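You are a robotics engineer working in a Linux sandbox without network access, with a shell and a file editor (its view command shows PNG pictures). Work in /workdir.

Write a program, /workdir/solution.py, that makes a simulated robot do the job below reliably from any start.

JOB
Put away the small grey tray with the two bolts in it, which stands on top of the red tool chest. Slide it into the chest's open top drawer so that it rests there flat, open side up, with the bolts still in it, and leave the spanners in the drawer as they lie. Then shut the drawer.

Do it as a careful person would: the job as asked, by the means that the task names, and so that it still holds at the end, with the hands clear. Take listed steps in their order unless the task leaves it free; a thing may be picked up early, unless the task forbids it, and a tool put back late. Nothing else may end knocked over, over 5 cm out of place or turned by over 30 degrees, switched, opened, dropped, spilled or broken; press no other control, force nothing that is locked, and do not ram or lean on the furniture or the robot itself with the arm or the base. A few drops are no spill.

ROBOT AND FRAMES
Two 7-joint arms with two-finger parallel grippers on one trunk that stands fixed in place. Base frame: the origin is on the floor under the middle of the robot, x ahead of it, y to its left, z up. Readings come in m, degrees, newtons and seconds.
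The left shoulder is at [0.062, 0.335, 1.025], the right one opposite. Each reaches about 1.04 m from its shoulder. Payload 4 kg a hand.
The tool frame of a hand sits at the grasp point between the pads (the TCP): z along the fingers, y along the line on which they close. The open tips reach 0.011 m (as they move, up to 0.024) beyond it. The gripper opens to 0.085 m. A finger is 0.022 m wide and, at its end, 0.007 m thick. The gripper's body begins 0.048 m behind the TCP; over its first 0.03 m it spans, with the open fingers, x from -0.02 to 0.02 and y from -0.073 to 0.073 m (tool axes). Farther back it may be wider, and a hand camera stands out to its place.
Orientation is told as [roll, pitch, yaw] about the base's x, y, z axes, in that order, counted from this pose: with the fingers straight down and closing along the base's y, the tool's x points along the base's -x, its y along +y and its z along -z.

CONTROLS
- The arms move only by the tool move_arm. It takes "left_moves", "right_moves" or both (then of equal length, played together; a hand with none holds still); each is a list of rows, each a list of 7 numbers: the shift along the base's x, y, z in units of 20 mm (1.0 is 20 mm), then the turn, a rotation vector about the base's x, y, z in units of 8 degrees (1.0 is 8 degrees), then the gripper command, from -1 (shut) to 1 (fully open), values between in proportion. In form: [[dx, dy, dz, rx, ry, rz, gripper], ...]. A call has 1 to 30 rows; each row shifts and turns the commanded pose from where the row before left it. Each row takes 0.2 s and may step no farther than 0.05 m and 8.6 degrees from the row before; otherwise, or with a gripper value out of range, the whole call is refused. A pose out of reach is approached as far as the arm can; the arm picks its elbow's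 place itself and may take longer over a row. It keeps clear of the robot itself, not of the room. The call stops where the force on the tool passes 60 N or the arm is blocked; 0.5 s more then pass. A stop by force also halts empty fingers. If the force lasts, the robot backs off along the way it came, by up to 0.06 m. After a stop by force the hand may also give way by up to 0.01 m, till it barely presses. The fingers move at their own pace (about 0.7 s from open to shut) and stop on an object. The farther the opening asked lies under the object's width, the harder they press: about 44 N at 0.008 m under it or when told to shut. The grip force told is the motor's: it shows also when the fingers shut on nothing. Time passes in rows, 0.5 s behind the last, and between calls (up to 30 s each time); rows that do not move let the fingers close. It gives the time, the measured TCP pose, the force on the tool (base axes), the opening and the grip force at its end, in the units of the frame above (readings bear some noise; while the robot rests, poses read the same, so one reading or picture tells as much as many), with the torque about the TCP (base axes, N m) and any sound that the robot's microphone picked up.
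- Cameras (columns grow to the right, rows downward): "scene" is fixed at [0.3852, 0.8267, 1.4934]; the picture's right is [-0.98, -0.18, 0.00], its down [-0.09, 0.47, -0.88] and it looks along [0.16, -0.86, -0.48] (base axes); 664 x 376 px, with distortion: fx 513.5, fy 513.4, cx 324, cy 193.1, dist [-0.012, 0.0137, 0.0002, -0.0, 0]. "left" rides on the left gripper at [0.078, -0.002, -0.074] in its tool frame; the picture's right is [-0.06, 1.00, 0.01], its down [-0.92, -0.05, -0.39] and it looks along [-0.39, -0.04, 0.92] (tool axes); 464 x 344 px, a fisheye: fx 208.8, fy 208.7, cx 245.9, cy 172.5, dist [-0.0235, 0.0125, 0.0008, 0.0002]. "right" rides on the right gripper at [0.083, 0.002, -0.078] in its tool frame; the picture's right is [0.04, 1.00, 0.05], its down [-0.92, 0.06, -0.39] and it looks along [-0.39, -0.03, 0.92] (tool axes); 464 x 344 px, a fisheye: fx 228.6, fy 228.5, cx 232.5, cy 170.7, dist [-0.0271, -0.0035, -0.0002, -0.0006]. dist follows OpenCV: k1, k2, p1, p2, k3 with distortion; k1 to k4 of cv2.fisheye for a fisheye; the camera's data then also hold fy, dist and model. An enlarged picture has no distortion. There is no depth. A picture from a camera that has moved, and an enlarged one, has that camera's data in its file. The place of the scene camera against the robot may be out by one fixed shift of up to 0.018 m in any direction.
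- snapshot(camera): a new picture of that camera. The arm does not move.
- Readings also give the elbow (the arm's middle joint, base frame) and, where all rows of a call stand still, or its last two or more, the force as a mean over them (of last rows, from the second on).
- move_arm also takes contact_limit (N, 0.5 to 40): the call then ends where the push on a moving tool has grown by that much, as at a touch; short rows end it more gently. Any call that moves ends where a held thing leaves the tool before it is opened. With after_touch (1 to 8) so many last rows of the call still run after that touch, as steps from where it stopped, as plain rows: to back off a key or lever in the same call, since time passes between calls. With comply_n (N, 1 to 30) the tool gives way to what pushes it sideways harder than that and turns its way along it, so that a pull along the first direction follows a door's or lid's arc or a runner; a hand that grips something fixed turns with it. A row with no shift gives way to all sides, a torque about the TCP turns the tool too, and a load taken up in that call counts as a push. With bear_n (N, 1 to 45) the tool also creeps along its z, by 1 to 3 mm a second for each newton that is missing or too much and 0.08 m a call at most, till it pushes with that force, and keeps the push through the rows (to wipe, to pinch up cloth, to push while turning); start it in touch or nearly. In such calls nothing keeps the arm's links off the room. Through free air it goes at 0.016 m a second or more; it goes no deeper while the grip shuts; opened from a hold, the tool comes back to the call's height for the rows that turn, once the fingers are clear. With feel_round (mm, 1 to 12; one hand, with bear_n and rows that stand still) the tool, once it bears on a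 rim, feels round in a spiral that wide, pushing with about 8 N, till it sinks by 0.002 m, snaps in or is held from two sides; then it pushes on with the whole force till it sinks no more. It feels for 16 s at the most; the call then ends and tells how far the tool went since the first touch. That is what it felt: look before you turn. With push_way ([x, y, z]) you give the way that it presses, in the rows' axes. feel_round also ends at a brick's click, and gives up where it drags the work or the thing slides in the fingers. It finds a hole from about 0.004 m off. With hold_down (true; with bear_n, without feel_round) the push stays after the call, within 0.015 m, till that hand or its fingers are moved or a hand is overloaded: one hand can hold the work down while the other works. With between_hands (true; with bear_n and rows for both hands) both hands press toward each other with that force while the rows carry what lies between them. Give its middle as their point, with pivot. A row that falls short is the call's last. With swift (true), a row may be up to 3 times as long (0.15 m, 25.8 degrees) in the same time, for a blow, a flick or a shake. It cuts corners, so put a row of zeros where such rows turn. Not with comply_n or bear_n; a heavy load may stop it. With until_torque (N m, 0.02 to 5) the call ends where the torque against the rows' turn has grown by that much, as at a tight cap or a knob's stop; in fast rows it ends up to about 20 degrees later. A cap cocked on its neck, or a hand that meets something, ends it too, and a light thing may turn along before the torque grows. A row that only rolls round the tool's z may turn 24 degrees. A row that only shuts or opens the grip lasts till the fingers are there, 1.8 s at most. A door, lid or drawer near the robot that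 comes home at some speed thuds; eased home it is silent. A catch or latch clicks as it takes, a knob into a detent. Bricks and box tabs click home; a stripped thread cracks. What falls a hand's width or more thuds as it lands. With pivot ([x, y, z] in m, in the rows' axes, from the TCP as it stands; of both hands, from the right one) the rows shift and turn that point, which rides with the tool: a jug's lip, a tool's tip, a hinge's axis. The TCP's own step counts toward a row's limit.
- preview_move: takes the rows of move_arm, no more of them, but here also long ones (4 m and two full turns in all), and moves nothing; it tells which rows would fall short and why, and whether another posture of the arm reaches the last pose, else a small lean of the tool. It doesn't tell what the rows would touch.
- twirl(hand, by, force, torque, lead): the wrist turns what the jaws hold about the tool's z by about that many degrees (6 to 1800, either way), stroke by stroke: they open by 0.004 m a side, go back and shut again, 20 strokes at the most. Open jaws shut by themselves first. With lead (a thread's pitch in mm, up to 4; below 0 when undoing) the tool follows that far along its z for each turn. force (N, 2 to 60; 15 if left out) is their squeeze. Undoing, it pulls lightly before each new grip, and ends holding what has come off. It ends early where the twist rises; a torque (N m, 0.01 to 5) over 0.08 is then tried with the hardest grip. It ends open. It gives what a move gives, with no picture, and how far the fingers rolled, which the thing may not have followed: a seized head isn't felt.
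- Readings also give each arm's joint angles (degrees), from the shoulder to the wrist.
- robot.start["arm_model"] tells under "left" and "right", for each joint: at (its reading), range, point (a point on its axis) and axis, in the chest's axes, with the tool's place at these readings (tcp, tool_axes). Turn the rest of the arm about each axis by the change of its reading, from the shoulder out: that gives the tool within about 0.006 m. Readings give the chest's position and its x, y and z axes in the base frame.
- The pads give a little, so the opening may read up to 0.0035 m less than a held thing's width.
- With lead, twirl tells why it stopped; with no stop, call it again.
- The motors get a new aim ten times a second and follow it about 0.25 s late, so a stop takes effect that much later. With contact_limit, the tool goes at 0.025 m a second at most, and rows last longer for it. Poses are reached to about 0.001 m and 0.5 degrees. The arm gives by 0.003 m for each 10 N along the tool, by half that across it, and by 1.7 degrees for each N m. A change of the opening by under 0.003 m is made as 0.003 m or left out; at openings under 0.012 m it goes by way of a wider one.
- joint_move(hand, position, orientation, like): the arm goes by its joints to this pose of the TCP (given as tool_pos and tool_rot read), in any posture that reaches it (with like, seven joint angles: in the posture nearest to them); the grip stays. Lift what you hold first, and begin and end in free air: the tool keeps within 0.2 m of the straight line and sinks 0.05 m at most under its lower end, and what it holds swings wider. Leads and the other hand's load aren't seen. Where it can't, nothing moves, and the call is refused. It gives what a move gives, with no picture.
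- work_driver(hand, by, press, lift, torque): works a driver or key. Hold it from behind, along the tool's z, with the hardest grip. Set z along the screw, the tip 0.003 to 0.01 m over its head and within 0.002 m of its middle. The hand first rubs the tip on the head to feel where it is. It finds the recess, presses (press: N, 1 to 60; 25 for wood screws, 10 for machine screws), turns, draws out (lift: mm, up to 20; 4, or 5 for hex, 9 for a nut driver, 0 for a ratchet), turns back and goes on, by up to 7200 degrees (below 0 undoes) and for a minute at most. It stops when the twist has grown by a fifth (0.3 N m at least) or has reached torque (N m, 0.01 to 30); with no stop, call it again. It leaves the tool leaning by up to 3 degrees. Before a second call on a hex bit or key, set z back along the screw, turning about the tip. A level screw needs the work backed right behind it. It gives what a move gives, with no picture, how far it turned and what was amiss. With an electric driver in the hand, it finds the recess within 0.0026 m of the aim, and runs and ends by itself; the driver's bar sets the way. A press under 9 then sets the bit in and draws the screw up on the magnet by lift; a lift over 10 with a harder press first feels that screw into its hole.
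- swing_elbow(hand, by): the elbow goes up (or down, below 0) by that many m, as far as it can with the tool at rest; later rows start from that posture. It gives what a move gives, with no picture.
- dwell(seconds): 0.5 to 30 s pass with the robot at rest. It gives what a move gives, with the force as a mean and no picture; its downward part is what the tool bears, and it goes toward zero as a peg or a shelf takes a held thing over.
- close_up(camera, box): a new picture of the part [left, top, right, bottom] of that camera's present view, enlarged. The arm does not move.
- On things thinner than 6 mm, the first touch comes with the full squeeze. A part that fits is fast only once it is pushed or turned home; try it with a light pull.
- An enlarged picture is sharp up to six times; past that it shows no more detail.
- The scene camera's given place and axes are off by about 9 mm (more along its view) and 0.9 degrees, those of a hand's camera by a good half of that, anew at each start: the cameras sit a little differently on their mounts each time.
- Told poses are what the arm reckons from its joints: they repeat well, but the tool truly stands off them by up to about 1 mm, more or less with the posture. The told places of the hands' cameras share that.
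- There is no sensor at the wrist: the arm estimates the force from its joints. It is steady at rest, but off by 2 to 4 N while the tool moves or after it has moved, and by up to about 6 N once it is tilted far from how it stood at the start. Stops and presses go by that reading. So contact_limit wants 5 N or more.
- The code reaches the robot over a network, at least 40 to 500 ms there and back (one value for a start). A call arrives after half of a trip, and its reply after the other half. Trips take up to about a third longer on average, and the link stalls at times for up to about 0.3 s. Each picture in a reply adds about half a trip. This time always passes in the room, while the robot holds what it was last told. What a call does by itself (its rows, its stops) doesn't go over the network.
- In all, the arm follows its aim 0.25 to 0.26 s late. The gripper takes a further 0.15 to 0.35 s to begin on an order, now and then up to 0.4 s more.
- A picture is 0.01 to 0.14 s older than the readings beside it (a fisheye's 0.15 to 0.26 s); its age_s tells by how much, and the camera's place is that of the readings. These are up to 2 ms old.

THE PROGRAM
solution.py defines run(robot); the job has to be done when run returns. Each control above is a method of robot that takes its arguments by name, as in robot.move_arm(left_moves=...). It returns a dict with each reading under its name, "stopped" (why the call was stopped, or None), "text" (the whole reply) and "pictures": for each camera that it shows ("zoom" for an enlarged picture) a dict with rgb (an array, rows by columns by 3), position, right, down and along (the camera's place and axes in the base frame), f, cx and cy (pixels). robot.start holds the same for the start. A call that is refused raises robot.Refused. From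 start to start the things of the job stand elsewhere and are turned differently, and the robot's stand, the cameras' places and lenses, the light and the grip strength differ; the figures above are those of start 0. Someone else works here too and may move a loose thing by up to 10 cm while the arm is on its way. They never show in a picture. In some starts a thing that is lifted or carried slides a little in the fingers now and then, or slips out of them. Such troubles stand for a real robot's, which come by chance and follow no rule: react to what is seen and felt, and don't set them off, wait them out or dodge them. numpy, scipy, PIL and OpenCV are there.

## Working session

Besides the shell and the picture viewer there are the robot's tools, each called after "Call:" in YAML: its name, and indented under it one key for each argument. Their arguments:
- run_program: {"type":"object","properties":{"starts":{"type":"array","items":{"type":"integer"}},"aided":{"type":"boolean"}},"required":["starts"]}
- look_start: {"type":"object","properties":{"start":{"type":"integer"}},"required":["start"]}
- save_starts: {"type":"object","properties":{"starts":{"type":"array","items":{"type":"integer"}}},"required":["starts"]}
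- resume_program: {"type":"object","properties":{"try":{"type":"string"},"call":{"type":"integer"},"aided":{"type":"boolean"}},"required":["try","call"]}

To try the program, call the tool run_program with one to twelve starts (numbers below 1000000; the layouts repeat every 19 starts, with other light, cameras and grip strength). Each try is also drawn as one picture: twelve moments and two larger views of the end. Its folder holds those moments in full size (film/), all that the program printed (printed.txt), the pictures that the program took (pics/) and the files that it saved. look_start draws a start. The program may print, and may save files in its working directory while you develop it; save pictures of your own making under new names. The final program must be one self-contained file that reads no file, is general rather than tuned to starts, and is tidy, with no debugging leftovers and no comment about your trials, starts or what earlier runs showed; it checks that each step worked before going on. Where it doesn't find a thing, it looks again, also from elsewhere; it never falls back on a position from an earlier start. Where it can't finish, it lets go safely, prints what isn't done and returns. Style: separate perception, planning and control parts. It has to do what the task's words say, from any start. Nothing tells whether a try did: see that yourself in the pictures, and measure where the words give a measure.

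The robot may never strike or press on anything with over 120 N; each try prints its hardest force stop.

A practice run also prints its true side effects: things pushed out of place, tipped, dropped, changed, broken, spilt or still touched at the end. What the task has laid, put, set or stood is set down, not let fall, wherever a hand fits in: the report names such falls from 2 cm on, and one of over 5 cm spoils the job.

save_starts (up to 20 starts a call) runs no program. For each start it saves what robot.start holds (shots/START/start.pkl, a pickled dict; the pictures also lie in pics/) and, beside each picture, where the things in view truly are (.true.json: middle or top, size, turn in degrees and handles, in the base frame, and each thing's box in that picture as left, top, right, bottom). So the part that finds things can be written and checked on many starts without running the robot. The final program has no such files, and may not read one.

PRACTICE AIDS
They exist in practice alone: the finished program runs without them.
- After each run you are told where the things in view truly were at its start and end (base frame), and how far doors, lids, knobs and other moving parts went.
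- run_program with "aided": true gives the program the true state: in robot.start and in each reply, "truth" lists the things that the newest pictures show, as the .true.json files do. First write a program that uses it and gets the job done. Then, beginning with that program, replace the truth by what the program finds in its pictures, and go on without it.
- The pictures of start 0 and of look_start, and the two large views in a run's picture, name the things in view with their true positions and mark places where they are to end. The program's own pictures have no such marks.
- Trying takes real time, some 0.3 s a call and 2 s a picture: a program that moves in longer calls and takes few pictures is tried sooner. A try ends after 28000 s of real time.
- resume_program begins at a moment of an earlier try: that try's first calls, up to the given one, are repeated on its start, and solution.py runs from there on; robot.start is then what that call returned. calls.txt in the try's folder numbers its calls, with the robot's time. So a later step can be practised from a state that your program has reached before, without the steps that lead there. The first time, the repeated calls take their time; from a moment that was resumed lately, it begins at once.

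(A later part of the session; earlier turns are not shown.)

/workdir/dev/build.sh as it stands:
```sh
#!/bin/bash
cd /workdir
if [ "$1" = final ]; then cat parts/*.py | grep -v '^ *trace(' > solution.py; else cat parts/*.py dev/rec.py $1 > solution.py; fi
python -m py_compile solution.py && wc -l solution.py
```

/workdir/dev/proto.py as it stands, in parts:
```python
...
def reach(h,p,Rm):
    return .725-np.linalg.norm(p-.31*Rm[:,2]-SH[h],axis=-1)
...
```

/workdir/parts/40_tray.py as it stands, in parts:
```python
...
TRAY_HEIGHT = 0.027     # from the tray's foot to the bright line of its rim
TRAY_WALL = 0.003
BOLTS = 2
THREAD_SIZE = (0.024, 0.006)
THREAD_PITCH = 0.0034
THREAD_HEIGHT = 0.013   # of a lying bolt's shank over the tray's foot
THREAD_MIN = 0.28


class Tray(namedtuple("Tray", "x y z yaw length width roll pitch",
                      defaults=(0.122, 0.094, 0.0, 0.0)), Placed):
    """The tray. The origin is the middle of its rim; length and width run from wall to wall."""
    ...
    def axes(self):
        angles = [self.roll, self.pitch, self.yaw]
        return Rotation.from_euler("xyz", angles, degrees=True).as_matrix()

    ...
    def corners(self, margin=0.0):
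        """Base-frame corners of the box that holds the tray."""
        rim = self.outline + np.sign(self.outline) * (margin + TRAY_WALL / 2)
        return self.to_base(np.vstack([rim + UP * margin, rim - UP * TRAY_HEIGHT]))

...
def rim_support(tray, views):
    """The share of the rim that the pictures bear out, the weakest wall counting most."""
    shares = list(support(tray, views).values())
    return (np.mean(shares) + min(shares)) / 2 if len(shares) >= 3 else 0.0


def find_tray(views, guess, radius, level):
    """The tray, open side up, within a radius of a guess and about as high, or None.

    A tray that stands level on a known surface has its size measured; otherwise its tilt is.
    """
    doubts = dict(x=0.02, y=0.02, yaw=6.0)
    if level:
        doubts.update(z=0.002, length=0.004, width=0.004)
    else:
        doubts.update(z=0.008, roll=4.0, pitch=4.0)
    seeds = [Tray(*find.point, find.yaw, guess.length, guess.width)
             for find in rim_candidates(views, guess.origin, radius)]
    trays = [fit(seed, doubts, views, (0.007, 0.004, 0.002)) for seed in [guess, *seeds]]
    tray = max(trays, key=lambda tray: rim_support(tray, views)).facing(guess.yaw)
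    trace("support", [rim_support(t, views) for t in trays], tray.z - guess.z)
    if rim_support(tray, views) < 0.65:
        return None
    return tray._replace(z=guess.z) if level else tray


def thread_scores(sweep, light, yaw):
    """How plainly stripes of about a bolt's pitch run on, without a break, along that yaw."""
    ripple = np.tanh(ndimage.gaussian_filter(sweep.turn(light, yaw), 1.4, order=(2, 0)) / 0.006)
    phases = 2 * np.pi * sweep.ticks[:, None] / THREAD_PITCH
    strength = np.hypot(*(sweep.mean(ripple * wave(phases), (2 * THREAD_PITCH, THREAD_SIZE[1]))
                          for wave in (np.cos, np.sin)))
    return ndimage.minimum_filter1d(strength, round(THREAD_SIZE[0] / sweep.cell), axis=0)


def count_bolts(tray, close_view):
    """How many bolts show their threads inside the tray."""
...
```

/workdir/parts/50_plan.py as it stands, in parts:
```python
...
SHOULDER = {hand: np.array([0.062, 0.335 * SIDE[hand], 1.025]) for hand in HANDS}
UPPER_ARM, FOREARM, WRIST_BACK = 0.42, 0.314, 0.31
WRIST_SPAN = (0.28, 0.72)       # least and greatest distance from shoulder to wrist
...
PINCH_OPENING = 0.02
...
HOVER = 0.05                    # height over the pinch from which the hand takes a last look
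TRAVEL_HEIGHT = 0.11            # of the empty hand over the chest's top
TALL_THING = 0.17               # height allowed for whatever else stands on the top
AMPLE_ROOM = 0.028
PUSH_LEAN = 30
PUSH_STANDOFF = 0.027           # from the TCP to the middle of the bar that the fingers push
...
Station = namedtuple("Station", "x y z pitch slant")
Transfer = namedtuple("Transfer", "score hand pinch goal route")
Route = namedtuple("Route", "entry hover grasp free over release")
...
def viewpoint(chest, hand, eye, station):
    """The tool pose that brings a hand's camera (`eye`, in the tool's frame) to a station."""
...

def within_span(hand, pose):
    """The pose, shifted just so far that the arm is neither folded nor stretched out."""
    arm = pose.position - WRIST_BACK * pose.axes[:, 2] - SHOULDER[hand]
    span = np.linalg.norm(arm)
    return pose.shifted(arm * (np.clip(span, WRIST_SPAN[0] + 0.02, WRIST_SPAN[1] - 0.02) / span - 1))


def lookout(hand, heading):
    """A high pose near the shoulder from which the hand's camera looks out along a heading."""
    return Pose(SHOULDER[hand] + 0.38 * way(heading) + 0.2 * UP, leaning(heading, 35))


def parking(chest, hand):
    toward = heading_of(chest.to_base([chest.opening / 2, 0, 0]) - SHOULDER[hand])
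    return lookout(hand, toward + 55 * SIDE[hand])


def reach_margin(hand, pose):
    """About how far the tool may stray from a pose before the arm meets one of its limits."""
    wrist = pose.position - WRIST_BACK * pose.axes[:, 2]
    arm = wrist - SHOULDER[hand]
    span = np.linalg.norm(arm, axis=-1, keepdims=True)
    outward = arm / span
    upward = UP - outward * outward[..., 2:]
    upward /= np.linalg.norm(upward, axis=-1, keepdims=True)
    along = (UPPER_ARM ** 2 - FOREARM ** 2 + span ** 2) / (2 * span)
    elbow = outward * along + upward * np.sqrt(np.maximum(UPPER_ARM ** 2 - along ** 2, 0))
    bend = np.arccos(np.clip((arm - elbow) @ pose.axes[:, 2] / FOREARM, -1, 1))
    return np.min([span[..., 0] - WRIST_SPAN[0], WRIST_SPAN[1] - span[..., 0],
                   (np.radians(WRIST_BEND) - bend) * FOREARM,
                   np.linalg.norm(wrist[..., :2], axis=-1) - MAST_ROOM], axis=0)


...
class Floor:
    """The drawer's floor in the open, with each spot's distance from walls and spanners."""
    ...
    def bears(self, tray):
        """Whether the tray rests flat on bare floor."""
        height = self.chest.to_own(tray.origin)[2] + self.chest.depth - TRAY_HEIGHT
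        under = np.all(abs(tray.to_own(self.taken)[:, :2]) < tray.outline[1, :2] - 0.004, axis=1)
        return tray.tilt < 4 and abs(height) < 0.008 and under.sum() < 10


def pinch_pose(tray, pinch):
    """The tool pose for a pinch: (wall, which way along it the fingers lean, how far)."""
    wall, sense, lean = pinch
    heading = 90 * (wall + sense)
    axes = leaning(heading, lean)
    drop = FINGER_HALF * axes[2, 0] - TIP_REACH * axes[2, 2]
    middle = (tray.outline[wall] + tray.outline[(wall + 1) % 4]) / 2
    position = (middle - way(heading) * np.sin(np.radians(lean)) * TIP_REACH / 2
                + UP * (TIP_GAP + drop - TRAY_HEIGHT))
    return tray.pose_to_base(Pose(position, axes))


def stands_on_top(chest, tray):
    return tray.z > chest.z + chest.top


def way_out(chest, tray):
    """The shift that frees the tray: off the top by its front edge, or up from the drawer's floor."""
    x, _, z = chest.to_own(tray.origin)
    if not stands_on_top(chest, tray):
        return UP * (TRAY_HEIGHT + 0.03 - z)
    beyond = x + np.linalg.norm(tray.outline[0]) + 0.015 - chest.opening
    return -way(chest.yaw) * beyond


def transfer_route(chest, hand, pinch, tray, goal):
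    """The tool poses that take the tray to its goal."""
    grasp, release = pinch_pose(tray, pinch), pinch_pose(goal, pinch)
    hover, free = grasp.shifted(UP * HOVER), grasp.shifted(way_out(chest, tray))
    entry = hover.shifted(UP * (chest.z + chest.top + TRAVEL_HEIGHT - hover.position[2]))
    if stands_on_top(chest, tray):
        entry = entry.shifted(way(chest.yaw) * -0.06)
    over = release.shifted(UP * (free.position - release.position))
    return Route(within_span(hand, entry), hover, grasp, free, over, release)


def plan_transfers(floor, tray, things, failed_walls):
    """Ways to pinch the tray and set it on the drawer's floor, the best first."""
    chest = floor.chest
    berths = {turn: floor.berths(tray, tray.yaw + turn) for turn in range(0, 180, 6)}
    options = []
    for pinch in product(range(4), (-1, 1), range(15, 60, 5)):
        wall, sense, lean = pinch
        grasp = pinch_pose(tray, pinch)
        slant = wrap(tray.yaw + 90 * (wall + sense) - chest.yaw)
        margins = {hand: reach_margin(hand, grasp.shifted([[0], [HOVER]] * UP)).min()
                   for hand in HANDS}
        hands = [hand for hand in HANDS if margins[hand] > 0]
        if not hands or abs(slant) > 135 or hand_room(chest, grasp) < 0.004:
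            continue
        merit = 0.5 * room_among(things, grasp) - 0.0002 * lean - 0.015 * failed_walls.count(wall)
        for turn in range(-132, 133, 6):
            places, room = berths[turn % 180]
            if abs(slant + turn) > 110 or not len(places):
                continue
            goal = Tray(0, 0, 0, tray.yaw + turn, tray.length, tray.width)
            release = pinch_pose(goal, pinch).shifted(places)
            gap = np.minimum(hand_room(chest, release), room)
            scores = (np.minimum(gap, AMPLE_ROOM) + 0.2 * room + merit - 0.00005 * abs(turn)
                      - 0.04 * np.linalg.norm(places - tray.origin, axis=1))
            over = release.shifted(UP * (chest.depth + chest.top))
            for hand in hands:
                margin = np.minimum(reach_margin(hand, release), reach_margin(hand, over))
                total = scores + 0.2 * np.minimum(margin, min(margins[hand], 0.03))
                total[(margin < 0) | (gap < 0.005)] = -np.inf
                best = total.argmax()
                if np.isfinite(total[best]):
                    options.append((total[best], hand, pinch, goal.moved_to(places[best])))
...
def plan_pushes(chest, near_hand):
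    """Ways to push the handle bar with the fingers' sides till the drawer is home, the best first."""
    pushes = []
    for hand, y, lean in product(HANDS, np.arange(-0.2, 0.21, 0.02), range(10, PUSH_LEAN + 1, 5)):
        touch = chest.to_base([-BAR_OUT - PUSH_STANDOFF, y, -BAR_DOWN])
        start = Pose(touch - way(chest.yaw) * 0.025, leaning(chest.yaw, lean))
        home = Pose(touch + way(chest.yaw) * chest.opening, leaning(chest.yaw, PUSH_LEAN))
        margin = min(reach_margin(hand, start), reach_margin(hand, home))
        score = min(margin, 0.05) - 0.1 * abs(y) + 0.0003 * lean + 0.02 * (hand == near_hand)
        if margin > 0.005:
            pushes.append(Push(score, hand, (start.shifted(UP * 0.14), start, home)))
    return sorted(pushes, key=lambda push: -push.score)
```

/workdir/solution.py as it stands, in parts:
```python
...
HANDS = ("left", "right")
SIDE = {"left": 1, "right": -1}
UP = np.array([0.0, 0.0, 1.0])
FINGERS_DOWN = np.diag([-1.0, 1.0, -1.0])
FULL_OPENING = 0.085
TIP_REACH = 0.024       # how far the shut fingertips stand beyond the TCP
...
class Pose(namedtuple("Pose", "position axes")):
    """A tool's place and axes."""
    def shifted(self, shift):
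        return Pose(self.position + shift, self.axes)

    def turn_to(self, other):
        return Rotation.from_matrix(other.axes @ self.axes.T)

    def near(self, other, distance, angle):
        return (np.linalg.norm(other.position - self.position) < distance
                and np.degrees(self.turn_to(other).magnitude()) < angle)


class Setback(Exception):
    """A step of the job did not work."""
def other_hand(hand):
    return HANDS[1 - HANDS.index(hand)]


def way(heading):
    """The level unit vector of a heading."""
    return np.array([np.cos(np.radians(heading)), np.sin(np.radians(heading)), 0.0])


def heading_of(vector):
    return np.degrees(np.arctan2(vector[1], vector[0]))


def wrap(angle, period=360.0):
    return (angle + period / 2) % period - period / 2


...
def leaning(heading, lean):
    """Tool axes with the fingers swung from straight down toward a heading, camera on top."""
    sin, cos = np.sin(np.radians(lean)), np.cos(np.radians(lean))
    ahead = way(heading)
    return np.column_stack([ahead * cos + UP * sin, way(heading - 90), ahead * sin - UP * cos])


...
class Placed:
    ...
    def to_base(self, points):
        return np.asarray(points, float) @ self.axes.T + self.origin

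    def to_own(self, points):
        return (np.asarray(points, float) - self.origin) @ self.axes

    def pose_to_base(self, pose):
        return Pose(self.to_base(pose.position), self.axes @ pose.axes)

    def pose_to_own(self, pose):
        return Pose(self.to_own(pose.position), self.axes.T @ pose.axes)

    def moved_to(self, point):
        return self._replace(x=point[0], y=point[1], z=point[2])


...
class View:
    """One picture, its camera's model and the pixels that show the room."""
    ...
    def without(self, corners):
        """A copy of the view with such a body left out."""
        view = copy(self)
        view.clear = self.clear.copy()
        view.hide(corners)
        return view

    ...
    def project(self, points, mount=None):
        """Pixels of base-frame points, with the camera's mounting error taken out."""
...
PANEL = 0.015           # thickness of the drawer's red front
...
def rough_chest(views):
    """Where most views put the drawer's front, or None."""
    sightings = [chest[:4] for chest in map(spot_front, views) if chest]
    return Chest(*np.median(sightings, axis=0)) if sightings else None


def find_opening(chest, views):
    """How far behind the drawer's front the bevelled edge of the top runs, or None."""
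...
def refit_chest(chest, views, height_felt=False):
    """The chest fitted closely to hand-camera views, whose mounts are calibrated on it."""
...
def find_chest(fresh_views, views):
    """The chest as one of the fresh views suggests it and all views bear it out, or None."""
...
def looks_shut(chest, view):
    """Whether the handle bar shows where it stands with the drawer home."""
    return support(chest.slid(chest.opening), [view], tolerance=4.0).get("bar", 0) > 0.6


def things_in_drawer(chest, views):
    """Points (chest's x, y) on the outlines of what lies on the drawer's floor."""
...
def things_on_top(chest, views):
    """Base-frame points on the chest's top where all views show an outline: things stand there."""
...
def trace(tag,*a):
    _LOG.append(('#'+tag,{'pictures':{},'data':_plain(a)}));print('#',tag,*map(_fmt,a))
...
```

```bash
cd /workdir && cp -r parts dev/parts_before_final && cat > parts/60_rig.py <<'EOF'
# ==================================================================================================
# Control
# ==================================================================================================

ROW_SHIFT, ROW_TURN, MOST_ROWS = 0.02, 8.0, 30


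def row_step(start, end, pivot=(0, 0, 0)):
    """The shift and turn from one pose to another, in the units of a row."""
    turn = start.turn_to(end)
    shift = end.position - start.position + turn.apply(pivot) - pivot
    return np.r_[shift / ROW_SHIFT, turn.as_rotvec(degrees=True) / ROW_TURN]


def rows_needed(step, stride):
    """How many rows a step takes, with each shifting by `stride` and turning by a unit at most."""
    return max(np.linalg.norm(step[:3]) * ROW_SHIFT / stride, np.linalg.norm(step[3:]))


class Rig:
    """The robot's arms, grippers and cameras, and their latest readings."""

    def __init__(self, robot):
        self.robot = robot
        self.reading = robot.start
        self.opening = {hand: FULL_OPENING for hand in HANDS}
        self.mounts = {camera: np.zeros(6) for camera in (*HANDS, "scene")}
        self.first_views = {camera: self._as_view(camera, robot.start) for camera in self.mounts}
        self.eye = {}
        for hand in HANDS:
            tool, view = self.pose(hand), self.first_views[hand]
            self.eye[hand] = Pose((view.place - tool.position) @ tool.axes, tool.axes.T @ view.axes)

    def _call(self, control, **arguments):
        try:
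            return control(**arguments)
        except self.robot.Refused as refusal:
            raise Setback(f"the robot refused a call: {refusal}") from refusal

    # ----- Readings and pictures -----

    def pose(self, hand):
        turn = Rotation.from_euler("xyz", self.reading[f"{hand}_tool_rot"], degrees=True)
        return Pose(np.array(self.reading[f"{hand}_tool_pos"]), turn.as_matrix() @ FINGERS_DOWN)

    def width(self, hand):
        return self.reading[f"{hand}_grip_width"]

    def holds_wall(self, hand):
        return self.opening[hand] == 0 and 0.001 < self.width(hand) < 0.007

    def heard(self, sound):
        return any(sound in line for line in self.reading["text"].splitlines() if "heard" in line)

    def view(self, camera):
        return self._as_view(camera, self._call(self.robot.snapshot, camera=camera))

    def close_up(self, view, points):
        """An enlarged view of the part of a camera's present view that holds these points."""
        pixels = np.clip(view.project(points), 0, view.clear.shape[::-1]).astype(int)
        box = [*pixels.min(0).tolist(), *pixels.max(0).tolist()]
        reply = self._call(self.robot.close_up, camera=view.camera, box=box)
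        return View(view.camera, reply["pictures"]["zoom"], self.mounts)

    def _as_view(self, camera, reply):
        fingers = (self.pose(camera), self.width(camera)) if camera in HANDS else ()
        return View(camera, reply["pictures"][camera], self.mounts, *fingers)

    # ----- Moves -----

    def _moves(self, steps):
        """Each hand's steps as rows that keep its ordered opening."""
        return {f"{hand}_moves": [[*map(float, step), 2 * self.opening[hand] / FULL_OPENING - 1]
                                  for step in own] for hand, own in steps.items()}

    def _play(self, steps, **options):
        """Run steps for one hand or both; returns why they were stopped, or None."""
        for first in range(0, max(map(len, steps.values())), MOST_ROWS):
            moves = self._moves({hand: own[first:first + MOST_ROWS] for hand, own in steps.items()})
            self.reading = self._call(self.robot.move_arm, **moves, **options)
            if self.reading["stopped"]:
                break
        return self.reading["stopped"]

    def grip(self, opening, *hands):
        self.opening.update(dict.fromkeys(hands, opening))
        self._play({hand: np.zeros((3, 6)) for hand in hands})

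    def head_for(self, targets, stride=0.04, **pivot):
        """Ease one hand or both through free air, as near to their poses as they reach.

        With `pivot`, that point (from the TCP) goes straight instead of the TCP.
        """
        whole = {hand: row_step(self.pose(hand), pose, **pivot) for hand, pose in targets.items()}
        count = max(rows_needed(step, stride) for step in whole.values())
        time = np.linspace(0, 1, int(1.5 * count) + 2)
        shares = np.append(np.diff(time ** 2 * (3 - 2 * time)), 0)
        if self._play({hand: np.outer(shares, step) for hand, step in whole.items()}, **pivot):
            raise Setback(f"a move was stopped: {self.reading['stopped']}")

    def travel(self, hand, pose, stride=0.04, **pivot):
        """Ease a hand through free air to a pose, and check that it arrives."""
        self.head_for({hand: pose}, stride, **pivot)
        if not self.pose(hand).near(pose, 0.008, 4):
            raise Setback(f"the {hand} hand fell short of a pose")

    def swing(self, hand, pose):
        """Go to a pose by the joints, into a posture with the elbow up and the wrist unwound."""
        arm = wrist_of(pose) - SHOULDER[hand]
        posture = [float(-SIDE[hand] * heading_of(arm)), 0, 0, 105, 0, 50, 0]
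        angles = Rotation.from_matrix(pose.axes @ FINGERS_DOWN).as_euler("xyz", degrees=True)
        self.reading = self._call(self.robot.joint_move, hand=hand, position=pose.position.tolist(),
                                  orientation=angles.tolist(), like=posture)

    def feel(self, hand, pose, stride, limit):
        """Go steadily toward a pose till the push has grown by `limit`; whether it was stopped."""
        step = row_step(self.pose(hand), pose)
        count = int(rows_needed(step, stride)) + 1
        return bool(self._play({hand: [step / count] * count}, contact_limit=limit))

    def can_follow(self, hand, poses):
        """Whether the arm could go through these poses."""
        steps = [row_step(*pair) for pair in zip([self.pose(hand), *poses], poses)]
        reply = self._call(self.robot.preview_move, **self._moves({hand: steps}))
        trace("preview", reply["text"])
        return "every row is in reach" in reply["text"]


EOF
cat > parts/70_job.py <<'EOF'
# ==================================================================================================
# The job
# ==================================================================================================

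ATTEMPTS = 6
SEARCH_HEADINGS = (0, 45, -45, 0)
FRONT_STATIONS = (Station(-0.03, 0.16, 0.37, 10, 20), Station(-0.06, 0.19, 0.42, 14, 20),
                  Station(0.02, 0.15, 0.40, 5, 20), Station(-0.03, 0.21, 0.45, 10, 20))
DRAWER_STATION = Station(0.04, 0.15, 0.28, 8, 30)


class Job:
    """The steps of the job, and what has been found out so far."""

    def __init__(self, robot):
        self.rig = Rig(robot)
        self.hand = HANDS[0]        # the working hand
        self.views = []             # the views that the chest is fitted to
        self.chest = None
        self.floor = None
        self.things = None          # what else stands on the chest's top
        self.retreat = []           # while the tray is held: tool poses that lead it to a support
        self.failed_walls = []

    # ----- Looking round -----

    def viewpoints(self, chest, station):
        return {hand: viewpoint(chest, hand, self.rig.eye[hand], station) for hand in HANDS}

    def look_from(self, station):
        self.rig.head_for(self.viewpoints(self.chest, station))
        return [self.rig.view(hand) for hand in HANDS]

    def top_station(self):
        return Station(self.chest.opening - 0.15, 0.15, self.chest.top + 0.26, 22, 35)

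    def swing_hands(self, targets):
        """Swing both hands round, first the one whose target lies farther from the other hand."""
        def crowding(hand):
            other = self.rig.pose(other_hand(hand))
            return -np.linalg.norm(targets[hand].position - other.position)

        for hand in sorted(HANDS, key=crowding):
            try:
                self.rig.swing(hand, targets[hand])
            except Setback:
                with suppress(Setback):
                    self.rig.head_for({hand: targets[hand]})

    def find_drawer(self):
        rig = self.rig
        guess = rough_chest(rig.first_views.values())
        self.views = [rig.first_views[hand] for hand in HANDS]
        for heading, station in zip(SEARCH_HEADINGS, FRONT_STATIONS):
            self.swing_hands(self.viewpoints(guess, station) if guess else
                             {hand: lookout(hand, heading) for hand in HANDS})
            rig.grip(0, *HANDS)
            fresh = [rig.view(hand) for hand in HANDS]
            self.views += fresh
            chest = find_chest(fresh, self.views)
            trace("chest", chest)
            felt = chest and self.feel_height(chest)
            if felt:
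                self.chest = refit_chest(felt, self.views, height_felt=True)
                return
            guess = rough_chest([*fresh, rig.view("scene")])
        raise Setback("the open drawer was not found")

    def feel_height(self, chest):
        """The chest at the height where a fingertip meets the drawer's front, or None."""
        rig = self.rig
        touches = {hand: Pose(chest.to_base([PANEL / 2, 0.17 * SIDE[hand], TIP_REACH]),
                              leaning(heading_of(rig.pose(hand).axes[:, 0]), 0)) for hand in HANDS}
        hand = max(HANDS, key=lambda hand: reach_margin(hand, touches[hand]))
        start, touch = rig.pose(hand), touches[hand]
        above, doubt = touch.shifted(UP * 0.03), 0.018
        rig.travel(hand, above, 0.03)
        for _ in range(3):
            touched = rig.feel(hand, touch.shifted(UP * -doubt), 0.002, 6)
            error = rig.pose(hand).position[2] - touch.position[2]
            trace("touch", error, rig.reading[f"{hand}_ft_force"])
            if not touched or error < doubt:
                break
        rig.head_for({hand: above})
        rig.head_for({hand: start})
        return chest._replace(z=chest.z + error) if touched and error < doubt else None

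    def measure_opening(self):
        for station in (None, *FRONT_STATIONS[1:]):
            if station:
                self.views += self.look_from(station._replace(pitch=25))
            opening = find_opening(self.chest, self.views[-2:])
            if opening:
                self.chest = self.chest._replace(opening=opening)
                self.views += self.look_from(self.top_station())
                self.chest = refit_chest(self.chest, self.views, height_felt=True)
                trace("chest", self.chest)
                return
        raise Setback("the edge of the chest's top was not found")

    def map_surroundings(self, tray, views):
        """Note what else stands on the top, and add to what is known to lie in the drawer."""
        views = [view.without(tray.corners(0.008)) for view in views]
        self.things = things_on_top(self.chest, views[-2:])
        known = [self.floor.taken] if self.floor else []
        self.floor = Floor(self.chest, np.vstack([things_in_drawer(self.chest, views), *known]))
        trace("maps", self.things, self.floor.taken)

    def search_tray(self, views=(), last_seen=None):
        """Find the tray on the top or, once it has been handled, in the drawer."""
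        over_top = self.top_station()
        for station in (over_top, DRAWER_STATION,
                        over_top._replace(x=over_top.x + 0.05, y=0.21, z=0.38, pitch=28)):
            views = views or self.look_from(station)
            tray = locate_tray(self.chest, views[-2:], last_seen)
            trace("tray", tray)
            if tray:
                self.map_surroundings(tray, views)
                return tray
            views = ()
        raise Setback("the tray was not found open side up")

    def sight(self, expected, radius, level):
        """The tray as the working hand sees it near where it is expected."""
        tray = find_tray([self.rig.view(self.hand)], expected, radius, level)
        trace("sight", tray, expected, self.rig.mounts[self.hand])
        if not tray:
            raise Setback("the tray is not where it was expected")
        return tray

    # ----- Making a hand ready -----

    def take_turn(self, hand):
        """Park the other hand and bring this one to its place over the drawer."""
        self.hand = hand
        self.rig.head_for({hand: self.viewpoints(self.chest, self.top_station())[hand],
                           other_hand(hand): parking(self.chest, other_hand(hand))})

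    def rise(self):
        pose = self.rig.pose(self.hand)
        lift = self.chest.z + self.chest.top + TRAVEL_HEIGHT - pose.position[2]
        if lift > 0.005:
            self.rig.travel(self.hand, within_span(self.hand, pose.shifted(UP * lift)), 0.03)

    def choose(self, plans, purpose):
        """A good plan that the arm can really follow, with its hand made ready.

        Plans of neighbouring rank differ little, so only every tenth is tried.
        """
        ready = None
        for plan in plans[:120:10]:
            if plan.hand != ready:
                self.take_turn(plan.hand)
                ready = plan.hand
            if self.rig.can_follow(plan.hand, plan.route):
                return plan
        raise Setback(f"no hand can {purpose}")

    # ----- The tray -----

    def approach(self, tray):
        """Hover over the best wall to pinch, following the tray if it has been moved meanwhile."""
        rig = self.rig
        transfer = None
        for _ in range(ATTEMPTS):
            transfers = plan_transfers(self.floor, tray, self.things, self.failed_walls)
            alike = [each for each in transfers if transfer and each.hand == transfer.hand
                     and each.pinch == transfer.pinch and each.score > transfers[0].score - 0.005]
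            if alike and rig.pose(self.hand).near(alike[0].route.hover, 0.01, 5):
                trace("plan", alike[0][:4])
                return tray, alike[0]
            self.rise()
            transfer = self.choose(transfers, "take the tray to a bare part of the drawer")
            trace("plan", transfer[:4])
            rig.opening[self.hand] = PINCH_OPENING
            rig.travel(self.hand, transfer.route.entry)
            rig.feel(self.hand, transfer.route.hover, 0.005, 10)
            if not rig.pose(self.hand).near(transfer.route.hover, 0.008, 4):
                raise Setback("the hand met something on its way to the tray")
            tray = self.sight(tray, 0.11, level=stands_on_top(self.chest, tray))
        raise Setback("the tray does not stay in one place")

    def pinch(self, tray, transfer):
        """Straddle the wall and shut the fingers on it; returns the tray as it then stands."""
        rig, hand, route = self.rig, self.hand, transfer.route
        rig.travel(hand, route.hover)
        rig.feel(hand, route.grasp, 0.004, 7)
        if rig.pose(hand).near(route.grasp, 0.005, 3):
            rig.grip(0, hand)
        if not rig.holds_wall(hand):
            self.failed_walls.append(transfer.pinch.wall)
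            raise Setback("the fingers did not get hold of the tray's wall")
        held = self.sight(tray, 0.03, level=stands_on_top(self.chest, tray))
        if not pinch_pose(held, transfer.pinch).near(route.grasp, 0.012, 8):
            raise Setback("the fingers hold the wall far from its middle")
        return held

    def check_hold(self):
        if not self.rig.holds_wall(self.hand):
            raise Setback("the tray has left the fingers")

    def review_hold(self, expected):
        """The tool's pose in the frame of the carried tray, which may have slid in the fingers."""
        self.check_hold()
        held = self.sight(expected, 0.03, level=False)
        trace("slid", np.linalg.norm(held.origin - expected.origin), held.tilt)
        return held.pose_to_own(self.rig.pose(self.hand))

    def carry(self, tray, goal):
        """Slide the tray free and bring it just over its place; returns the pose that lands it."""
        rig, hand = self.rig, self.hand
        grasp, shift = rig.pose(hand), way_out(self.chest, tray, goal)
        over, low = goal._replace(z=tray.z + shift[2]), goal._replace(z=goal.z + LAST_GAP)
        hold = tray.pose_to_own(grasp)
        self.retreat = [grasp]
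        if rig.feel(hand, grasp.shifted(shift), 0.005, 15):
            raise Setback(f"the tray did not come free: {rig.reading['stopped']}")
        self.retreat = [rig.pose(hand), grasp]
        rig.travel(hand, over.pose_to_base(hold), 0.02,
                   pivot=(tray.origin - grasp.position).tolist())
        self.retreat = [goal.pose_to_base(hold)]
        hold = self.review_hold(over)
        if not rig.pose(hand).near(over.pose_to_base(hold), 0.005, 3):
            rig.travel(hand, over.pose_to_base(hold), 0.01)
        self.retreat = [goal.pose_to_base(hold)]
        rig.travel(hand, low.pose_to_base(hold), 0.016)
        return goal.pose_to_base(self.review_hold(low))

    def set_down(self, release):
        """Lower the tray till the floor bears it, and let go."""
        rig, hand = self.rig, self.hand
        if not rig.pose(hand).near(release, np.inf, 3):
            rig.travel(hand, release.shifted(UP * LAST_GAP), 0.01)
        for _ in range(2):
            landed = rig.feel(hand, release.shifted(UP * -0.012), 0.002, 6)
            self.check_hold()
            trace("landed", landed, rig.pose(hand).position - release.position, rig.reading[f"{hand}_ft_force"])
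            if rig.pose(hand).position[2] - release.position[2] < 0.006:
                break
        if not landed:
            self.retreat = [rig.pose(hand)]
            raise Setback("the drawer's floor was not felt")
        self.retreat = []
        self.let_go()

    def let_go(self):
        """Open the working hand and lift it off; a tray still in the air is set down first."""
        rig, hand = self.rig, self.hand
        retreat, self.retreat = self.retreat, []
        if retreat and rig.holds_wall(hand):
            for pose in retreat:
                rig.feel(hand, pose.shifted(UP * 0.015), 0.005, 10)
            rig.feel(hand, retreat[-1].shifted(UP * -0.012), 0.002, 6)
        rig.grip(PINCH_OPENING, hand)
        rig.feel(hand, rig.pose(hand).shifted(UP * HOVER), 0.005, 20)

    def stow_tray(self):
        """Set the tray flat on bare drawer floor; one that slips out is taken up again."""
        tray = self.search_tray(self.views[-4:])
        for _ in range(ATTEMPTS):
            slipped = False
            try:
                tray, transfer = self.approach(tray)
                self.set_down(self.carry(self.pinch(tray, transfer), transfer.goal))
                tray = self.sight(transfer.goal, 0.04, level=False)
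                self.rise()
            except Setback as setback:
                print(f"Looking again, since {setback}.")
                slipped = self.retreat and not self.rig.holds_wall(self.hand)
                self.let_go()
                self.rise()
                tray = self.search_tray(last_seen=tray)
            if self.floor.bears(tray) and not slipped:
                return tray
        raise Setback("the tray could not be set down flat in the drawer")

    def bolts_show(self, tray):
        """Whether both bolts can be seen in the tray, from any of a few places above it."""
        rig, hand = self.rig, self.hand
        x, y, _ = self.chest.to_own(tray.origin)
        for back, aside in ((0.05, 0), (0.08, 0.04), (0.06, -0.04)):
            station = Station(x - back, y * SIDE[hand] + aside, 0.2, 3, 35)
            with suppress(Setback):
                rig.head_for({hand: viewpoint(self.chest, hand, rig.eye[hand], station),
                              other_hand(hand): parking(self.chest, other_hand(hand))})
                if count_bolts(tray, rig.close_up(rig.view(hand), tray.corners(0.003))) == BOLTS:
                    return True
        return False

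    # ----- The drawer -----

    def push_home(self, push):
        """Ease the drawer in, press it into its catch and back off; whether it then is shut."""
        rig, hand, inward = self.rig, self.hand, way(self.chest.yaw)
        above, start, home = push.route
        rig.opening[hand] = 0
        rig.travel(hand, above)
        rig.travel(hand, start, 0.02)
        rig.feel(hand, home.shifted(inward * -0.02), 0.01, 40)
        for limit in (20, 40):
            stopped = rig.feel(hand, home.shifted(inward * 0.02), 0.0015, limit)
            trace("pushed", stopped, (home.position - rig.pose(hand).position) @ inward, rig.heard("click"))
            if rig.heard("click"):
                break
        end = rig.pose(hand)
        rig.feel(hand, end.shifted(inward * -0.03), 0.005, 40)
        rig.head_for({hand: within_span(hand, end.shifted(UP * 0.1 - inward * 0.14))})
        short = (home.position - end.position) @ inward
        return stopped and short < 0.005 and looks_shut(self.chest, rig.view(hand))

    def shut_drawer(self):
        for _ in range(3):
            push = self.choose(plan_pushes(self.chest, self.hand), "push the drawer in")
            if self.push_home(push):
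                return
            self.rise()
        raise Setback("the drawer does not stay home")

    # ----- The whole -----

    def give_up(self):
        """Set down whatever is held and get the hand clear, as far as that still works."""
        if self.floor:
            with suppress(Setback):
                self.let_go()
                self.rise()

    def run(self):
        undone = ["putting the tray in the drawer", "seeing its two bolts", "shutting the drawer"]
        try:
            self.find_drawer()
            self.measure_opening()
            tray = self.stow_tray()
            del undone[0]
            if self.bolts_show(tray):
                del undone[0]
            self.shut_drawer()
            del undone[-1]
        except Setback as setback:
            print(f"Stopped, since {setback}.")
            self.give_up()
        print(f"Not done: {', '.join(undone)}." if undone else
              "The tray rests in the drawer with both bolts, and the drawer is shut.")


def run(robot):
    Job(robot).run()
EOF
python - <<'EOF'
import re
def sub(path, old, new, n=1):
    s=open(path).read()
    assert s.count(old)>=1, (path, old)
    open(path,'w').write(s.replace(old,new) if n==0 else s.replace(old,new,n))
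p='parts/40_tray.py'
sub(p,'''TRAY_WALL = 0.003
''','''TRAY_WALL = 0.003
RIM_MIN = 0.8           # the least share of the rim that has to show
''')
sub(p,'THREAD_MIN = 0.28\n','THREAD_MIN = 0.28       # the least plainness of a thread\'s stripes\n')
sub(p,'rim_support(tray, views) < 0.65','rim_support(tray, views) < RIM_MIN')
sub(p,'''def thread_scores(''','''def locate_tray(chest, views, last_seen):
    """The tray anywhere on the chest's top or, if it was seen before, in the drawer; or None."""
    guess = (last_seen or Tray(0, 0, 0, 0))._replace(roll=0.0, pitch=0.0)
    on_top = chest.to_base([chest.opening + 0.08, 0, chest.top + TRAY_HEIGHT])
    in_drawer = chest.to_base([chest.opening / 2, 0, TRAY_HEIGHT - chest.depth])
    trays = [find_tray(views, guess.moved_to(on_top), chest.half + 0.03, level=True)]
    if last_seen:
        trays.append(find_tray(views, guess.moved_to(in_drawer), chest.inner, level=False))
    return max(filter(None, trays), key=lambda tray: rim_support(tray, views), default=None)


def thread_scores(''')
p='parts/50_plan.py'
sub(p,'''AMPLE_ROOM = 0.028
''','''LAST_GAP = 0.02                 # height over the drawer's floor from which the tray feels its way
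AMPLE_ROOM = 0.028
''')
sub(p,'''Transfer = namedtuple(''','''# Which wall of the tray is pinched, which way along it the fingers lean, and how far.
Pinch = namedtuple("Pinch", "wall sense lean")
Transfer = namedtuple(''')
sub(p,'''def within_span(hand, pose):
    """The pose, shifted just so far that the arm is neither folded nor stretched out."""
    arm = pose.position - WRIST_BACK * pose.axes[:, 2] - SHOULDER[hand]
    span = np.linalg.norm(arm)
    return pose.shifted(arm * (np.clip(span, WRIST_SPAN[0] + 0.02, WRIST_SPAN[1] - 0.02) / span - 1))
''','''def wrist_of(pose):
    return pose.position - WRIST_BACK * pose.axes[:, 2]


def within_span(hand, pose):
    """The pose, shifted just so far that the arm is neither folded nor stretched out."""
    arm = wrist_of(pose) - SHOULDER[hand]
    span = np.linalg.norm(arm)
    easy = np.clip(span, WRIST_SPAN[0] + 0.02, WRIST_SPAN[1] - 0.02)
    return pose.shifted(arm * (easy / span - 1))
''')
sub(p,'wrist = pose.position - WRIST_BACK * pose.axes[:, 2]','wrist = wrist_of(pose)')
sub(p,'"""The tool pose for a pinch: (wall, which way along it the fingers lean, how far)."""','"""The tool pose that straddles the middle of a wall."""')
sub(p,'''def way_out(chest, tray):
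    """The shift that frees the tray: off the top by its front edge, or up from the drawer's floor."""
    x, _, z = chest.to_own(tray.origin)
    if not stands_on_top(chest, tray):
        return UP * (TRAY_HEIGHT + 0.03 - z)
''','''def way_out(chest, tray, goal):
    """The shift that frees the tray: off the top by its front edge, or up from the drawer's floor.

    From the floor it rises just over the spanners, or over the drawer's walls if it has to turn.
    """
    x, _, z = chest.to_own(tray.origin)
    if not stands_on_top(chest, tray):
        turns = abs(wrap(goal.yaw - tray.yaw)) > 3
        return UP * (TRAY_HEIGHT + 0.025 - z - (0 if turns else chest.depth))
''')
sub(p,'grasp.shifted(way_out(chest, tray))','grasp.shifted(way_out(chest, tray, goal))')
sub(p,'''    options = []
    for pinch in product(range(4), (-1, 1), range(15, 60, 5)):
        wall, sense, lean = pinch
''','''    turn_cost = 0.00005 if stands_on_top(chest, tray) else 0.002
    options = []
    for wall, sense, lean in product(range(4), (-1, 1), range(15, 60, 5)):
        pinch = Pinch(wall, sense, lean)
''')
sub(p,'0.00005 * abs(turn)\n','turn_cost * abs(turn)\n')
sub(p,'"""Ways to push the handle bar with the fingers\' sides till the drawer is home, the best first."""','"""Ways to push the drawer home by its bar, with the fingers\' sides, the best first."""')
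EOF
dev/build.sh final && awk 'length>100{print FILENAME": "FNR": "length}' solution.py; python -m pyflakes solution.py; cat dev/sum.py; ls runs | tail -30
```

```text
1349 solution.py
import sys,glob,pickle,numpy as np,re
for d in sorted(glob.glob(f'/workdir/runs/{sys.argv[1]}_*'),key=lambda d:int(d.split('start')[1])):
    log=pickle.load(open(d+'/log.pkl','rb'));D={}
    for k,r in log:
        if k[0]=='#':D.setdefault(k[1:],[]).append(r['data'])
    o=open(d+'/out.txt').read();f=lambda k,fn:' '.join(fn(x) for x in D.get(k,[]))
    p=D.get('plan',[[None]])[-1][0]
    print(d.split('start')[1],f('touch',lambda x:'tch %.0f'%(x[0]*1e3)),p and '%s%s %.0f'%(p[1][0],p[2],p[0]*1e3),'n%d'%len(D.get('plan',[])),f('slid',lambda x:'slid %.0f/%.0f'%(x[0]*1e3,x[1])),f('landed',lambda x:'land %.1f'%(x[1][2]*1e3)),f('thread',lambda x:'b%.2f'%x[0][0]),f('pushed',lambda x:'push %.1f%s'%(x[1]*1e3,'c'*x[2])),f('shut',lambda x:'bar %.2f'%x[0].get('bar',-1)),[l[15:75] for l in o.split('\n') if l.startswith(('Looking','Stopped','Trace','REFUS','Not done'))] or '')
007_start31
008_start100
009_start101
009_start102
009_start103
009_start104
009_start105
009_start106
009_start107
009_start108
009_start109
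009_start110
010_start111
010_start112
010_start113
010_start114
010_start115
010_start116
010_start117
010_start118
010_start119
010_start120
010_start121
010_start122
011_start123
011_start124
011_start125
011_start126
011_start127
011_start128
python3.13: No module named pyflakes
```

```bash
cd /workdir && cat > dev/inj2.py <<'EOF'

# ---- dev: pretend the tray was first seen up to 10 cm away ----
import zlib
_s0=Job.search_tray
def _search(self,views=(),last_seen=None):
    tray=_s0(self,views,last_seen)
    if last_seen is None:
        g=np.random.default_rng(zlib.crc32(self.rig.robot.start['pictures']['scene']['rgb'].tobytes()))
        while True:
            d=way(g.uniform(0,360))*g.uniform(.04,.1);t=tray.moved_to(tray.origin+d)._replace(yaw=tray.yaw+g.uniform(-20,20))
            if self.chest.to_own(t.origin)[0]>self.chest.opening+.04 and (not len(self.things) or np.linalg.norm((self.things-t.origin)[:,:2],axis=1).min()>.06): break
        print('Looking INJECT     moved',np.round(d@self.chest.axes,3));return t
    return tray
Job.search_tray=_search
EOF
dev/build.sh dev/inj2.py
```

```text
1412 solution.py
```

Call:
run_program:
  starts: [129,130,131,132,133,134]
  aided: true

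```text
start 129: the program ran to its end; ended at 138 s after 49 calls; force stops 0; side effects: none; picture: runs/012_start129/film.png
truly, at the start (base frame, m): bolt tray middle [0.76, -0.041, 0.978], turned 136.0 degrees; red chest first drawer inside top [0.64, 0.017, 0.813], turned -70.0 degrees; red chest first drawer middle [0.599, 0.002, 0.838], slid to 0.25 (shut 0.0, open 0.328); ratchet middle [0.746, 0.245, 0.98], turned -62.0 degrees; combination spanner middle [0.494, -0.035, 0.815], turned -65.0 degrees; combination spanner middle [0.532, -0.022, 0.815], turned -70.0 degrees; combination spanner middle [0.568, -0.01, 0.816], turned -71.0 degrees; combination spanner middle [0.609, 0.014, 0.816], turned -72.0 degrees; combination spanner middle [0.657, 0.022, 0.816], turned -71.0 degrees; hex bolt middle [0.748, -0.054, 0.976], turned -123.0 degrees
truly, at the end (base frame, m): bolt tray middle [0.852, -0.128, 0.827], turned 105.0 degrees; red chest first drawer middle [0.834, 0.086, 0.838], slid to -0.0 (shut 0.0, open 0.328); combination spanner middle [0.768, 0.062, 0.815], turned -70.0 degrees; combination spanner middle [0.803, 0.074, 0.816], turned -71.0 degrees; ratchet middle [0.746, 0.245, 0.98], turned -62.0 degrees; hex bolt middle [0.835, -0.132, 0.825], turned -153.0 degrees; hex bolt middle [0.87, -0.122, 0.825], turned -153.0 degrees; red chest second drawer middle [0.834, 0.086, 0.738], slid to 0.0 (shut 0.0, open 0.328)
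truly, parts that move: red chest first drawer slides from 0 (shut) to 328 (open) mm: 250 at the start, -0 to 250 on the way, -0 at the end; red chest second drawer slides from 0 (shut) to 328 (open) mm: 0 at the start, 0 to 0 on the way, 0 at the end

start 130: the program ran to its end; ended at 159 s after 53 calls; force stops 0; side effects: none; picture: runs/012_start130/film.png
truly, at the start (base frame, m): bolt tray middle [0.795, 0.021, 0.966], turned 139.0 degrees; red chest first drawer inside top [0.634, 0.055, 0.801], turned -71.0 degrees; red chest first drawer middle [0.593, 0.041, 0.826], slid to 0.2923 (shut 0.0, open 0.328); combination spanner middle [0.494, 0.007, 0.803], turned -72.0 degrees; combination spanner middle [0.526, 0.018, 0.803], turned -71.0 degrees; combination spanner middle [0.562, 0.03, 0.804], turned -72.0 degrees
truly, at the end (base frame, m): bolt tray middle [0.903, -0.077, 0.815], turned 19.0 degrees; red chest first drawer middle [0.869, 0.136, 0.826], slid to -0.0 (shut 0.0, open 0.328); combination spanner middle [0.771, 0.102, 0.803], turned -72.0 degrees; combination spanner middle [0.802, 0.113, 0.803], turned -71.0 degrees; combination spanner middle [0.838, 0.125, 0.804], turned -72.0 degrees; hex bolt middle [0.898, -0.059, 0.813], turned 121.0 degrees; combination spanner middle [0.885, 0.141, 0.804], turned -71.0 degrees; hex bolt middle [0.911, -0.096, 0.813], turned 121.0 degrees; ratchet middle [0.844, 0.314, 0.968], turned -54.0 degrees; red chest second drawer middle [0.869, 0.136, 0.726], slid to 0.0 (shut 0.0, open 0.328); combination spanner middle [0.928, 0.156, 0.804], turned -72.0 degrees
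truly, parts that move: red chest first drawer slides from 0 (shut) to 328 (open) mm: 292.3 at the start, -0 to 292.3 on the way, -0 at the end; red chest second drawer slides from 0 (shut) to 328 (open) mm: 0 at the start, 0 to 0 on the way, 0 at the end

start 131: the program ran to its end; ended at 133 s after 53 calls; force stops 0; side effects: none; picture: runs/012_start131/film.png
truly, at the start (base frame, m): bolt tray middle [0.829, -0.132, 0.976], turned 176.0 degrees; red chest first drawer inside top [0.65, -0.016, 0.81], turned -71.0 degrees; red chest first drawer middle [0.609, -0.03, 0.835], slid to 0.2746 (shut 0.0, open 0.328); combination spanner middle [0.511, -0.065, 0.813], turned -71.0 degrees; combination spanner middle [0.542, -0.054, 0.813], turned -70.0 degrees; combination spanner middle [0.578, -0.042, 0.813], turned -71.0 degrees; combination spanner middle [0.625, -0.025, 0.814], turned -70.0 degrees; ratchet middle [0.754, 0.197, 0.977], turned -88.0 degrees
truly, at the end (base frame, m): bolt tray middle [0.968, -0.13, 0.825], turned -172.0 degrees; red chest first drawer middle [0.868, 0.061, 0.835], slid to -0.0 (shut 0.0, open 0.328); combination spanner middle [0.77, 0.026, 0.813], turned -71.0 degrees; combination spanner middle [0.801, 0.037, 0.813], turned -70.0 degrees; ratchet middle [0.754, 0.197, 0.977], turned -88.0 degrees; combination spanner middle [0.837, 0.049, 0.813], turned -71.0 degrees; combination spanner middle [0.884, 0.066, 0.814], turned -70.0 degrees; red chest second drawer middle [0.868, 0.061, 0.735], slid to 0.0 (shut 0.0, open 0.328); combination spanner middle [0.927, 0.081, 0.814], turned -72.0 degrees
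truly, parts that move: red chest first drawer slides from 0 (shut) to 328 (open) mm: 274.6 at the start, -0 to 274.6 on the way, -0 at the end; red chest second drawer slides from 0 (shut) to 328 (open) mm: 0 at the start, 0 to 0 on the way, 0 at the end

start 132: the program ran to its end; ended at 134 s after 49 calls; force stops 0; side effects: none; picture: runs/012_start132/film.png
truly, at the start (base frame, m): bolt tray middle [0.783, -0.018, 0.972], turned 118.0 degrees; red chest first drawer inside top [0.627, 0.047, 0.806], turned -66.0 degrees; red chest first drawer middle [0.587, 0.029, 0.831], slid to 0.2714 (shut 0.0, open 0.328); combination spanner middle [0.491, -0.012, 0.809], turned -67.0 degrees; combination spanner middle [0.522, 0.001, 0.809], turned -66.0 degrees; combination spanner middle [0.556, 0.016, 0.809], turned -67.0 degrees; combination spanner middle [0.602, 0.036, 0.81], turned -66.0 degrees; hex bolt middle [0.768, -0.027, 0.969], turned -140.0 degrees
truly, at the end (base frame, m): bolt tray middle [0.885, -0.074, 0.821], turned 22.0 degrees; red chest first drawer middle [0.835, 0.138, 0.831], slid to -0.0 (shut 0.0, open 0.328); combination spanner middle [0.74, 0.096, 0.809], turned -67.0 degrees; combination spanner middle [0.771, 0.109, 0.809], turned -66.0 degrees; ratchet middle [0.725, 0.256, 0.973], turned -83.0 degrees; combination spanner middle [0.805, 0.124, 0.809], turned -67.0 degrees; hex bolt middle [0.879, -0.057, 0.818], turned 124.0 degrees; combination spanner middle [0.851, 0.144, 0.81], turned -66.0 degrees; hex bolt middle [0.894, -0.091, 0.818], turned 125.0 degrees; screwdriver middle [0.71, 0.079, 0.618], turned -65.0 degrees; red chest second drawer middle [0.835, 0.138, 0.731], slid to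 0.0 (shut 0.0, open 0.328); combination spanner middle [0.893, 0.162, 0.81], turned -67.0 degrees
truly, parts that move: red chest first drawer slides from 0 (shut) to 328 (open) mm: 271.4 at the start, -0 to 271.4 on the way, -0 at the end; red chest second drawer slides from 0 (shut) to 328 (open) mm: 0 at the start, 0 to 0 on the way, 0 at the end

start 133: the program ran to its end; ended at 148 s after 53 calls; force stops 0; side effects: none; picture: runs/012_start133/film.png
truly, at the start (base frame, m): bolt tray middle [0.811, 0.015, 0.975], turned 87.0 degrees; red chest first drawer inside top [0.625, 0.073, 0.81], turned -65.0 degrees; red chest first drawer middle [0.586, 0.054, 0.834], slid to 0.29 (shut 0.0, open 0.328); combination spanner middle [0.491, 0.01, 0.812], turned -65.0 degrees; ratchet middle [0.728, 0.284, 0.977], turned -52.0 degrees; combination spanner middle [0.522, 0.024, 0.812], turned -65.0 degrees; combination spanner middle [0.556, 0.04, 0.812], turned -65.0 degrees; combination spanner middle [0.601, 0.061, 0.813], turned -64.0 degrees; combination spanner middle [0.642, 0.08, 0.813], turned -66.0 degrees
truly, at the end (base frame, m): bolt tray middle [0.911, -0.029, 0.824], turned 27.0 degrees; red chest first drawer middle [0.848, 0.177, 0.834], slid to -0.0 (shut 0.0, open 0.328); ratchet middle [0.728, 0.284, 0.977], turned -52.0 degrees; combination spanner middle [0.818, 0.163, 0.812], turned -65.0 degrees; combination spanner middle [0.863, 0.184, 0.813], turned -64.0 degrees; hex bolt middle [0.903, -0.013, 0.821], turned 130.0 degrees; hex bolt middle [0.92, -0.046, 0.821], turned 130.0 degrees; red chest second drawer middle [0.848, 0.177, 0.734], slid to 0.0 (shut 0.0, open 0.328)
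truly, parts that move: red chest first drawer slides from 0 (shut) to 328 (open) mm: 290 at the start, -0 to 290 on the way, -0 at the end; red chest second drawer slides from 0 (shut) to 328 (open) mm: 0 at the start, 0 to 0 on the way, 0 at the end

start 134: the program ran to its end; ended at 118 s after 49 calls; force stops 0; side effects: none; picture: runs/012_start134/film.png
truly, at the start (base frame, m): bolt tray middle [0.516, 0.621, 0.981], turned -89.0 degrees; red chest first drawer inside top [0.513, 0.538, 0.815], turned -26.0 degrees; red chest first drawer middle [0.494, 0.499, 0.84], slid to 0.2283 (shut 0.0, open 0.328); hex bolt middle [0.497, 0.62, 0.978], turned 12.0 degrees; hex bolt middle [0.534, 0.621, 0.978], turned 12.0 degrees; combination spanner middle [0.448, 0.405, 0.818], turned -27.0 degrees; combination spanner middle [0.462, 0.435, 0.818], turned -26.0 degrees; combination spanner middle [0.479, 0.469, 0.818], turned -27.0 degrees; combination spanner middle [0.501, 0.513, 0.819], turned -26.0 degrees; combination spanner middle [0.522, 0.554, 0.819], turned -27.0 degrees; ratchet middle [0.45, 0.796, 0.982], turned 4.0 degrees
truly, at the end (base frame, m): bolt tray middle [0.4, 0.765, 0.83], turned -107.0 degrees; red chest first drawer middle [0.595, 0.703, 0.84], slid to -0.0 (shut 0.0, open 0.328); ratchet middle [0.537, 0.583, 0.731], turned -26.0 degrees; extension bar middle [0.557, 0.63, 0.724], turned -28.0 degrees; red chest second drawer middle [0.578, 0.668, 0.74], slid to 0.0395 (shut 0.0, open 0.328); combination spanner middle [0.603, 0.718, 0.819], turned -26.0 degrees; ratchet middle [0.45, 0.796, 0.982], turned 4.0 degrees; extension bar middle [0.576, 0.667, 0.725], turned -27.0 degrees; hex bolt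 middle [0.417, 0.76, 0.827], turned -6.0 degrees; screwdriver middle [0.531, 0.566, 0.627], turned -25.0 degrees; hex bolt middle [0.382, 0.771, 0.827], turned -6.0 degrees; screwdriver middle [0.552, 0.609, 0.626], turned -27.0 degrees; combination spanner middle [0.623, 0.759, 0.819], turned -27.0 degrees
truly, parts that move: red chest first drawer slides from 0 (shut) to 328 (open) mm: 228.3 at the start, -0 to 228.3 on the way, -0 at the end; red chest second drawer slides from 0 (shut) to 328 (open) mm: 39.5 at the start, 39.5 to 39.5 on the way, 39.5 at the end; red chest third drawer slides from 0 (shut) to 328 (open) mm: 58 at the start, 58 to 58 on the way, 58 at the end; red chest fourth drawer slides from 0 (shut) to 328 (open) mm: 45.2 at the start, 45.2 to 45.2 on the way, 45.2 at the end
```

```bash
cd /workdir && python dev/sum.py 012
```

```text
129 tch -3 l(1, -1, 35) 33 n3 slid 2/2 slid 2/1 land 1.4 b0.53 b0.52 push -1.2c  ['    moved [0.046 0.065 0.   ]']
130 tch 2 r(2, -1, 30) 28 n3 slid 2/1 slid 1/0 land -2.2 b0.42 b0.39 push -1.2c  ['    moved [0.041 0.048 0.   ]', 'since the tray is not where it was expected.']
131 tch 3 r(1, -1, 40) 32 n3 slid 0/1 slid 1/1 land 1.7 b0.43 b0.42 push -1.4c  ['    moved [ 0.056 -0.031  0.   ]', 'since the tray is not where it was expected.']
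132 tch 1 r(2, -1, 30) 32 n3 slid 1/0 slid 0/0 land 0.5 b0.52 b0.46 push -3.6c  ['    moved [0.012 0.064 0.   ]']
133 tch 3 l(0, -1, 35) 32 n3 slid 3/1 slid 0/0 land -0.4 b0.45 b0.42 push -1.4c  ['    moved [-0.004 -0.046  0.   ]', 'since the tray is not where it was expected.']
134 tch 3 l(1, 1, 15) 35 n3 slid 1/1 slid 0/0 land 2.1 b0.51 b0.50 push -0.2c  ['    moved [ 0.022 -0.051  0.   ]']
```

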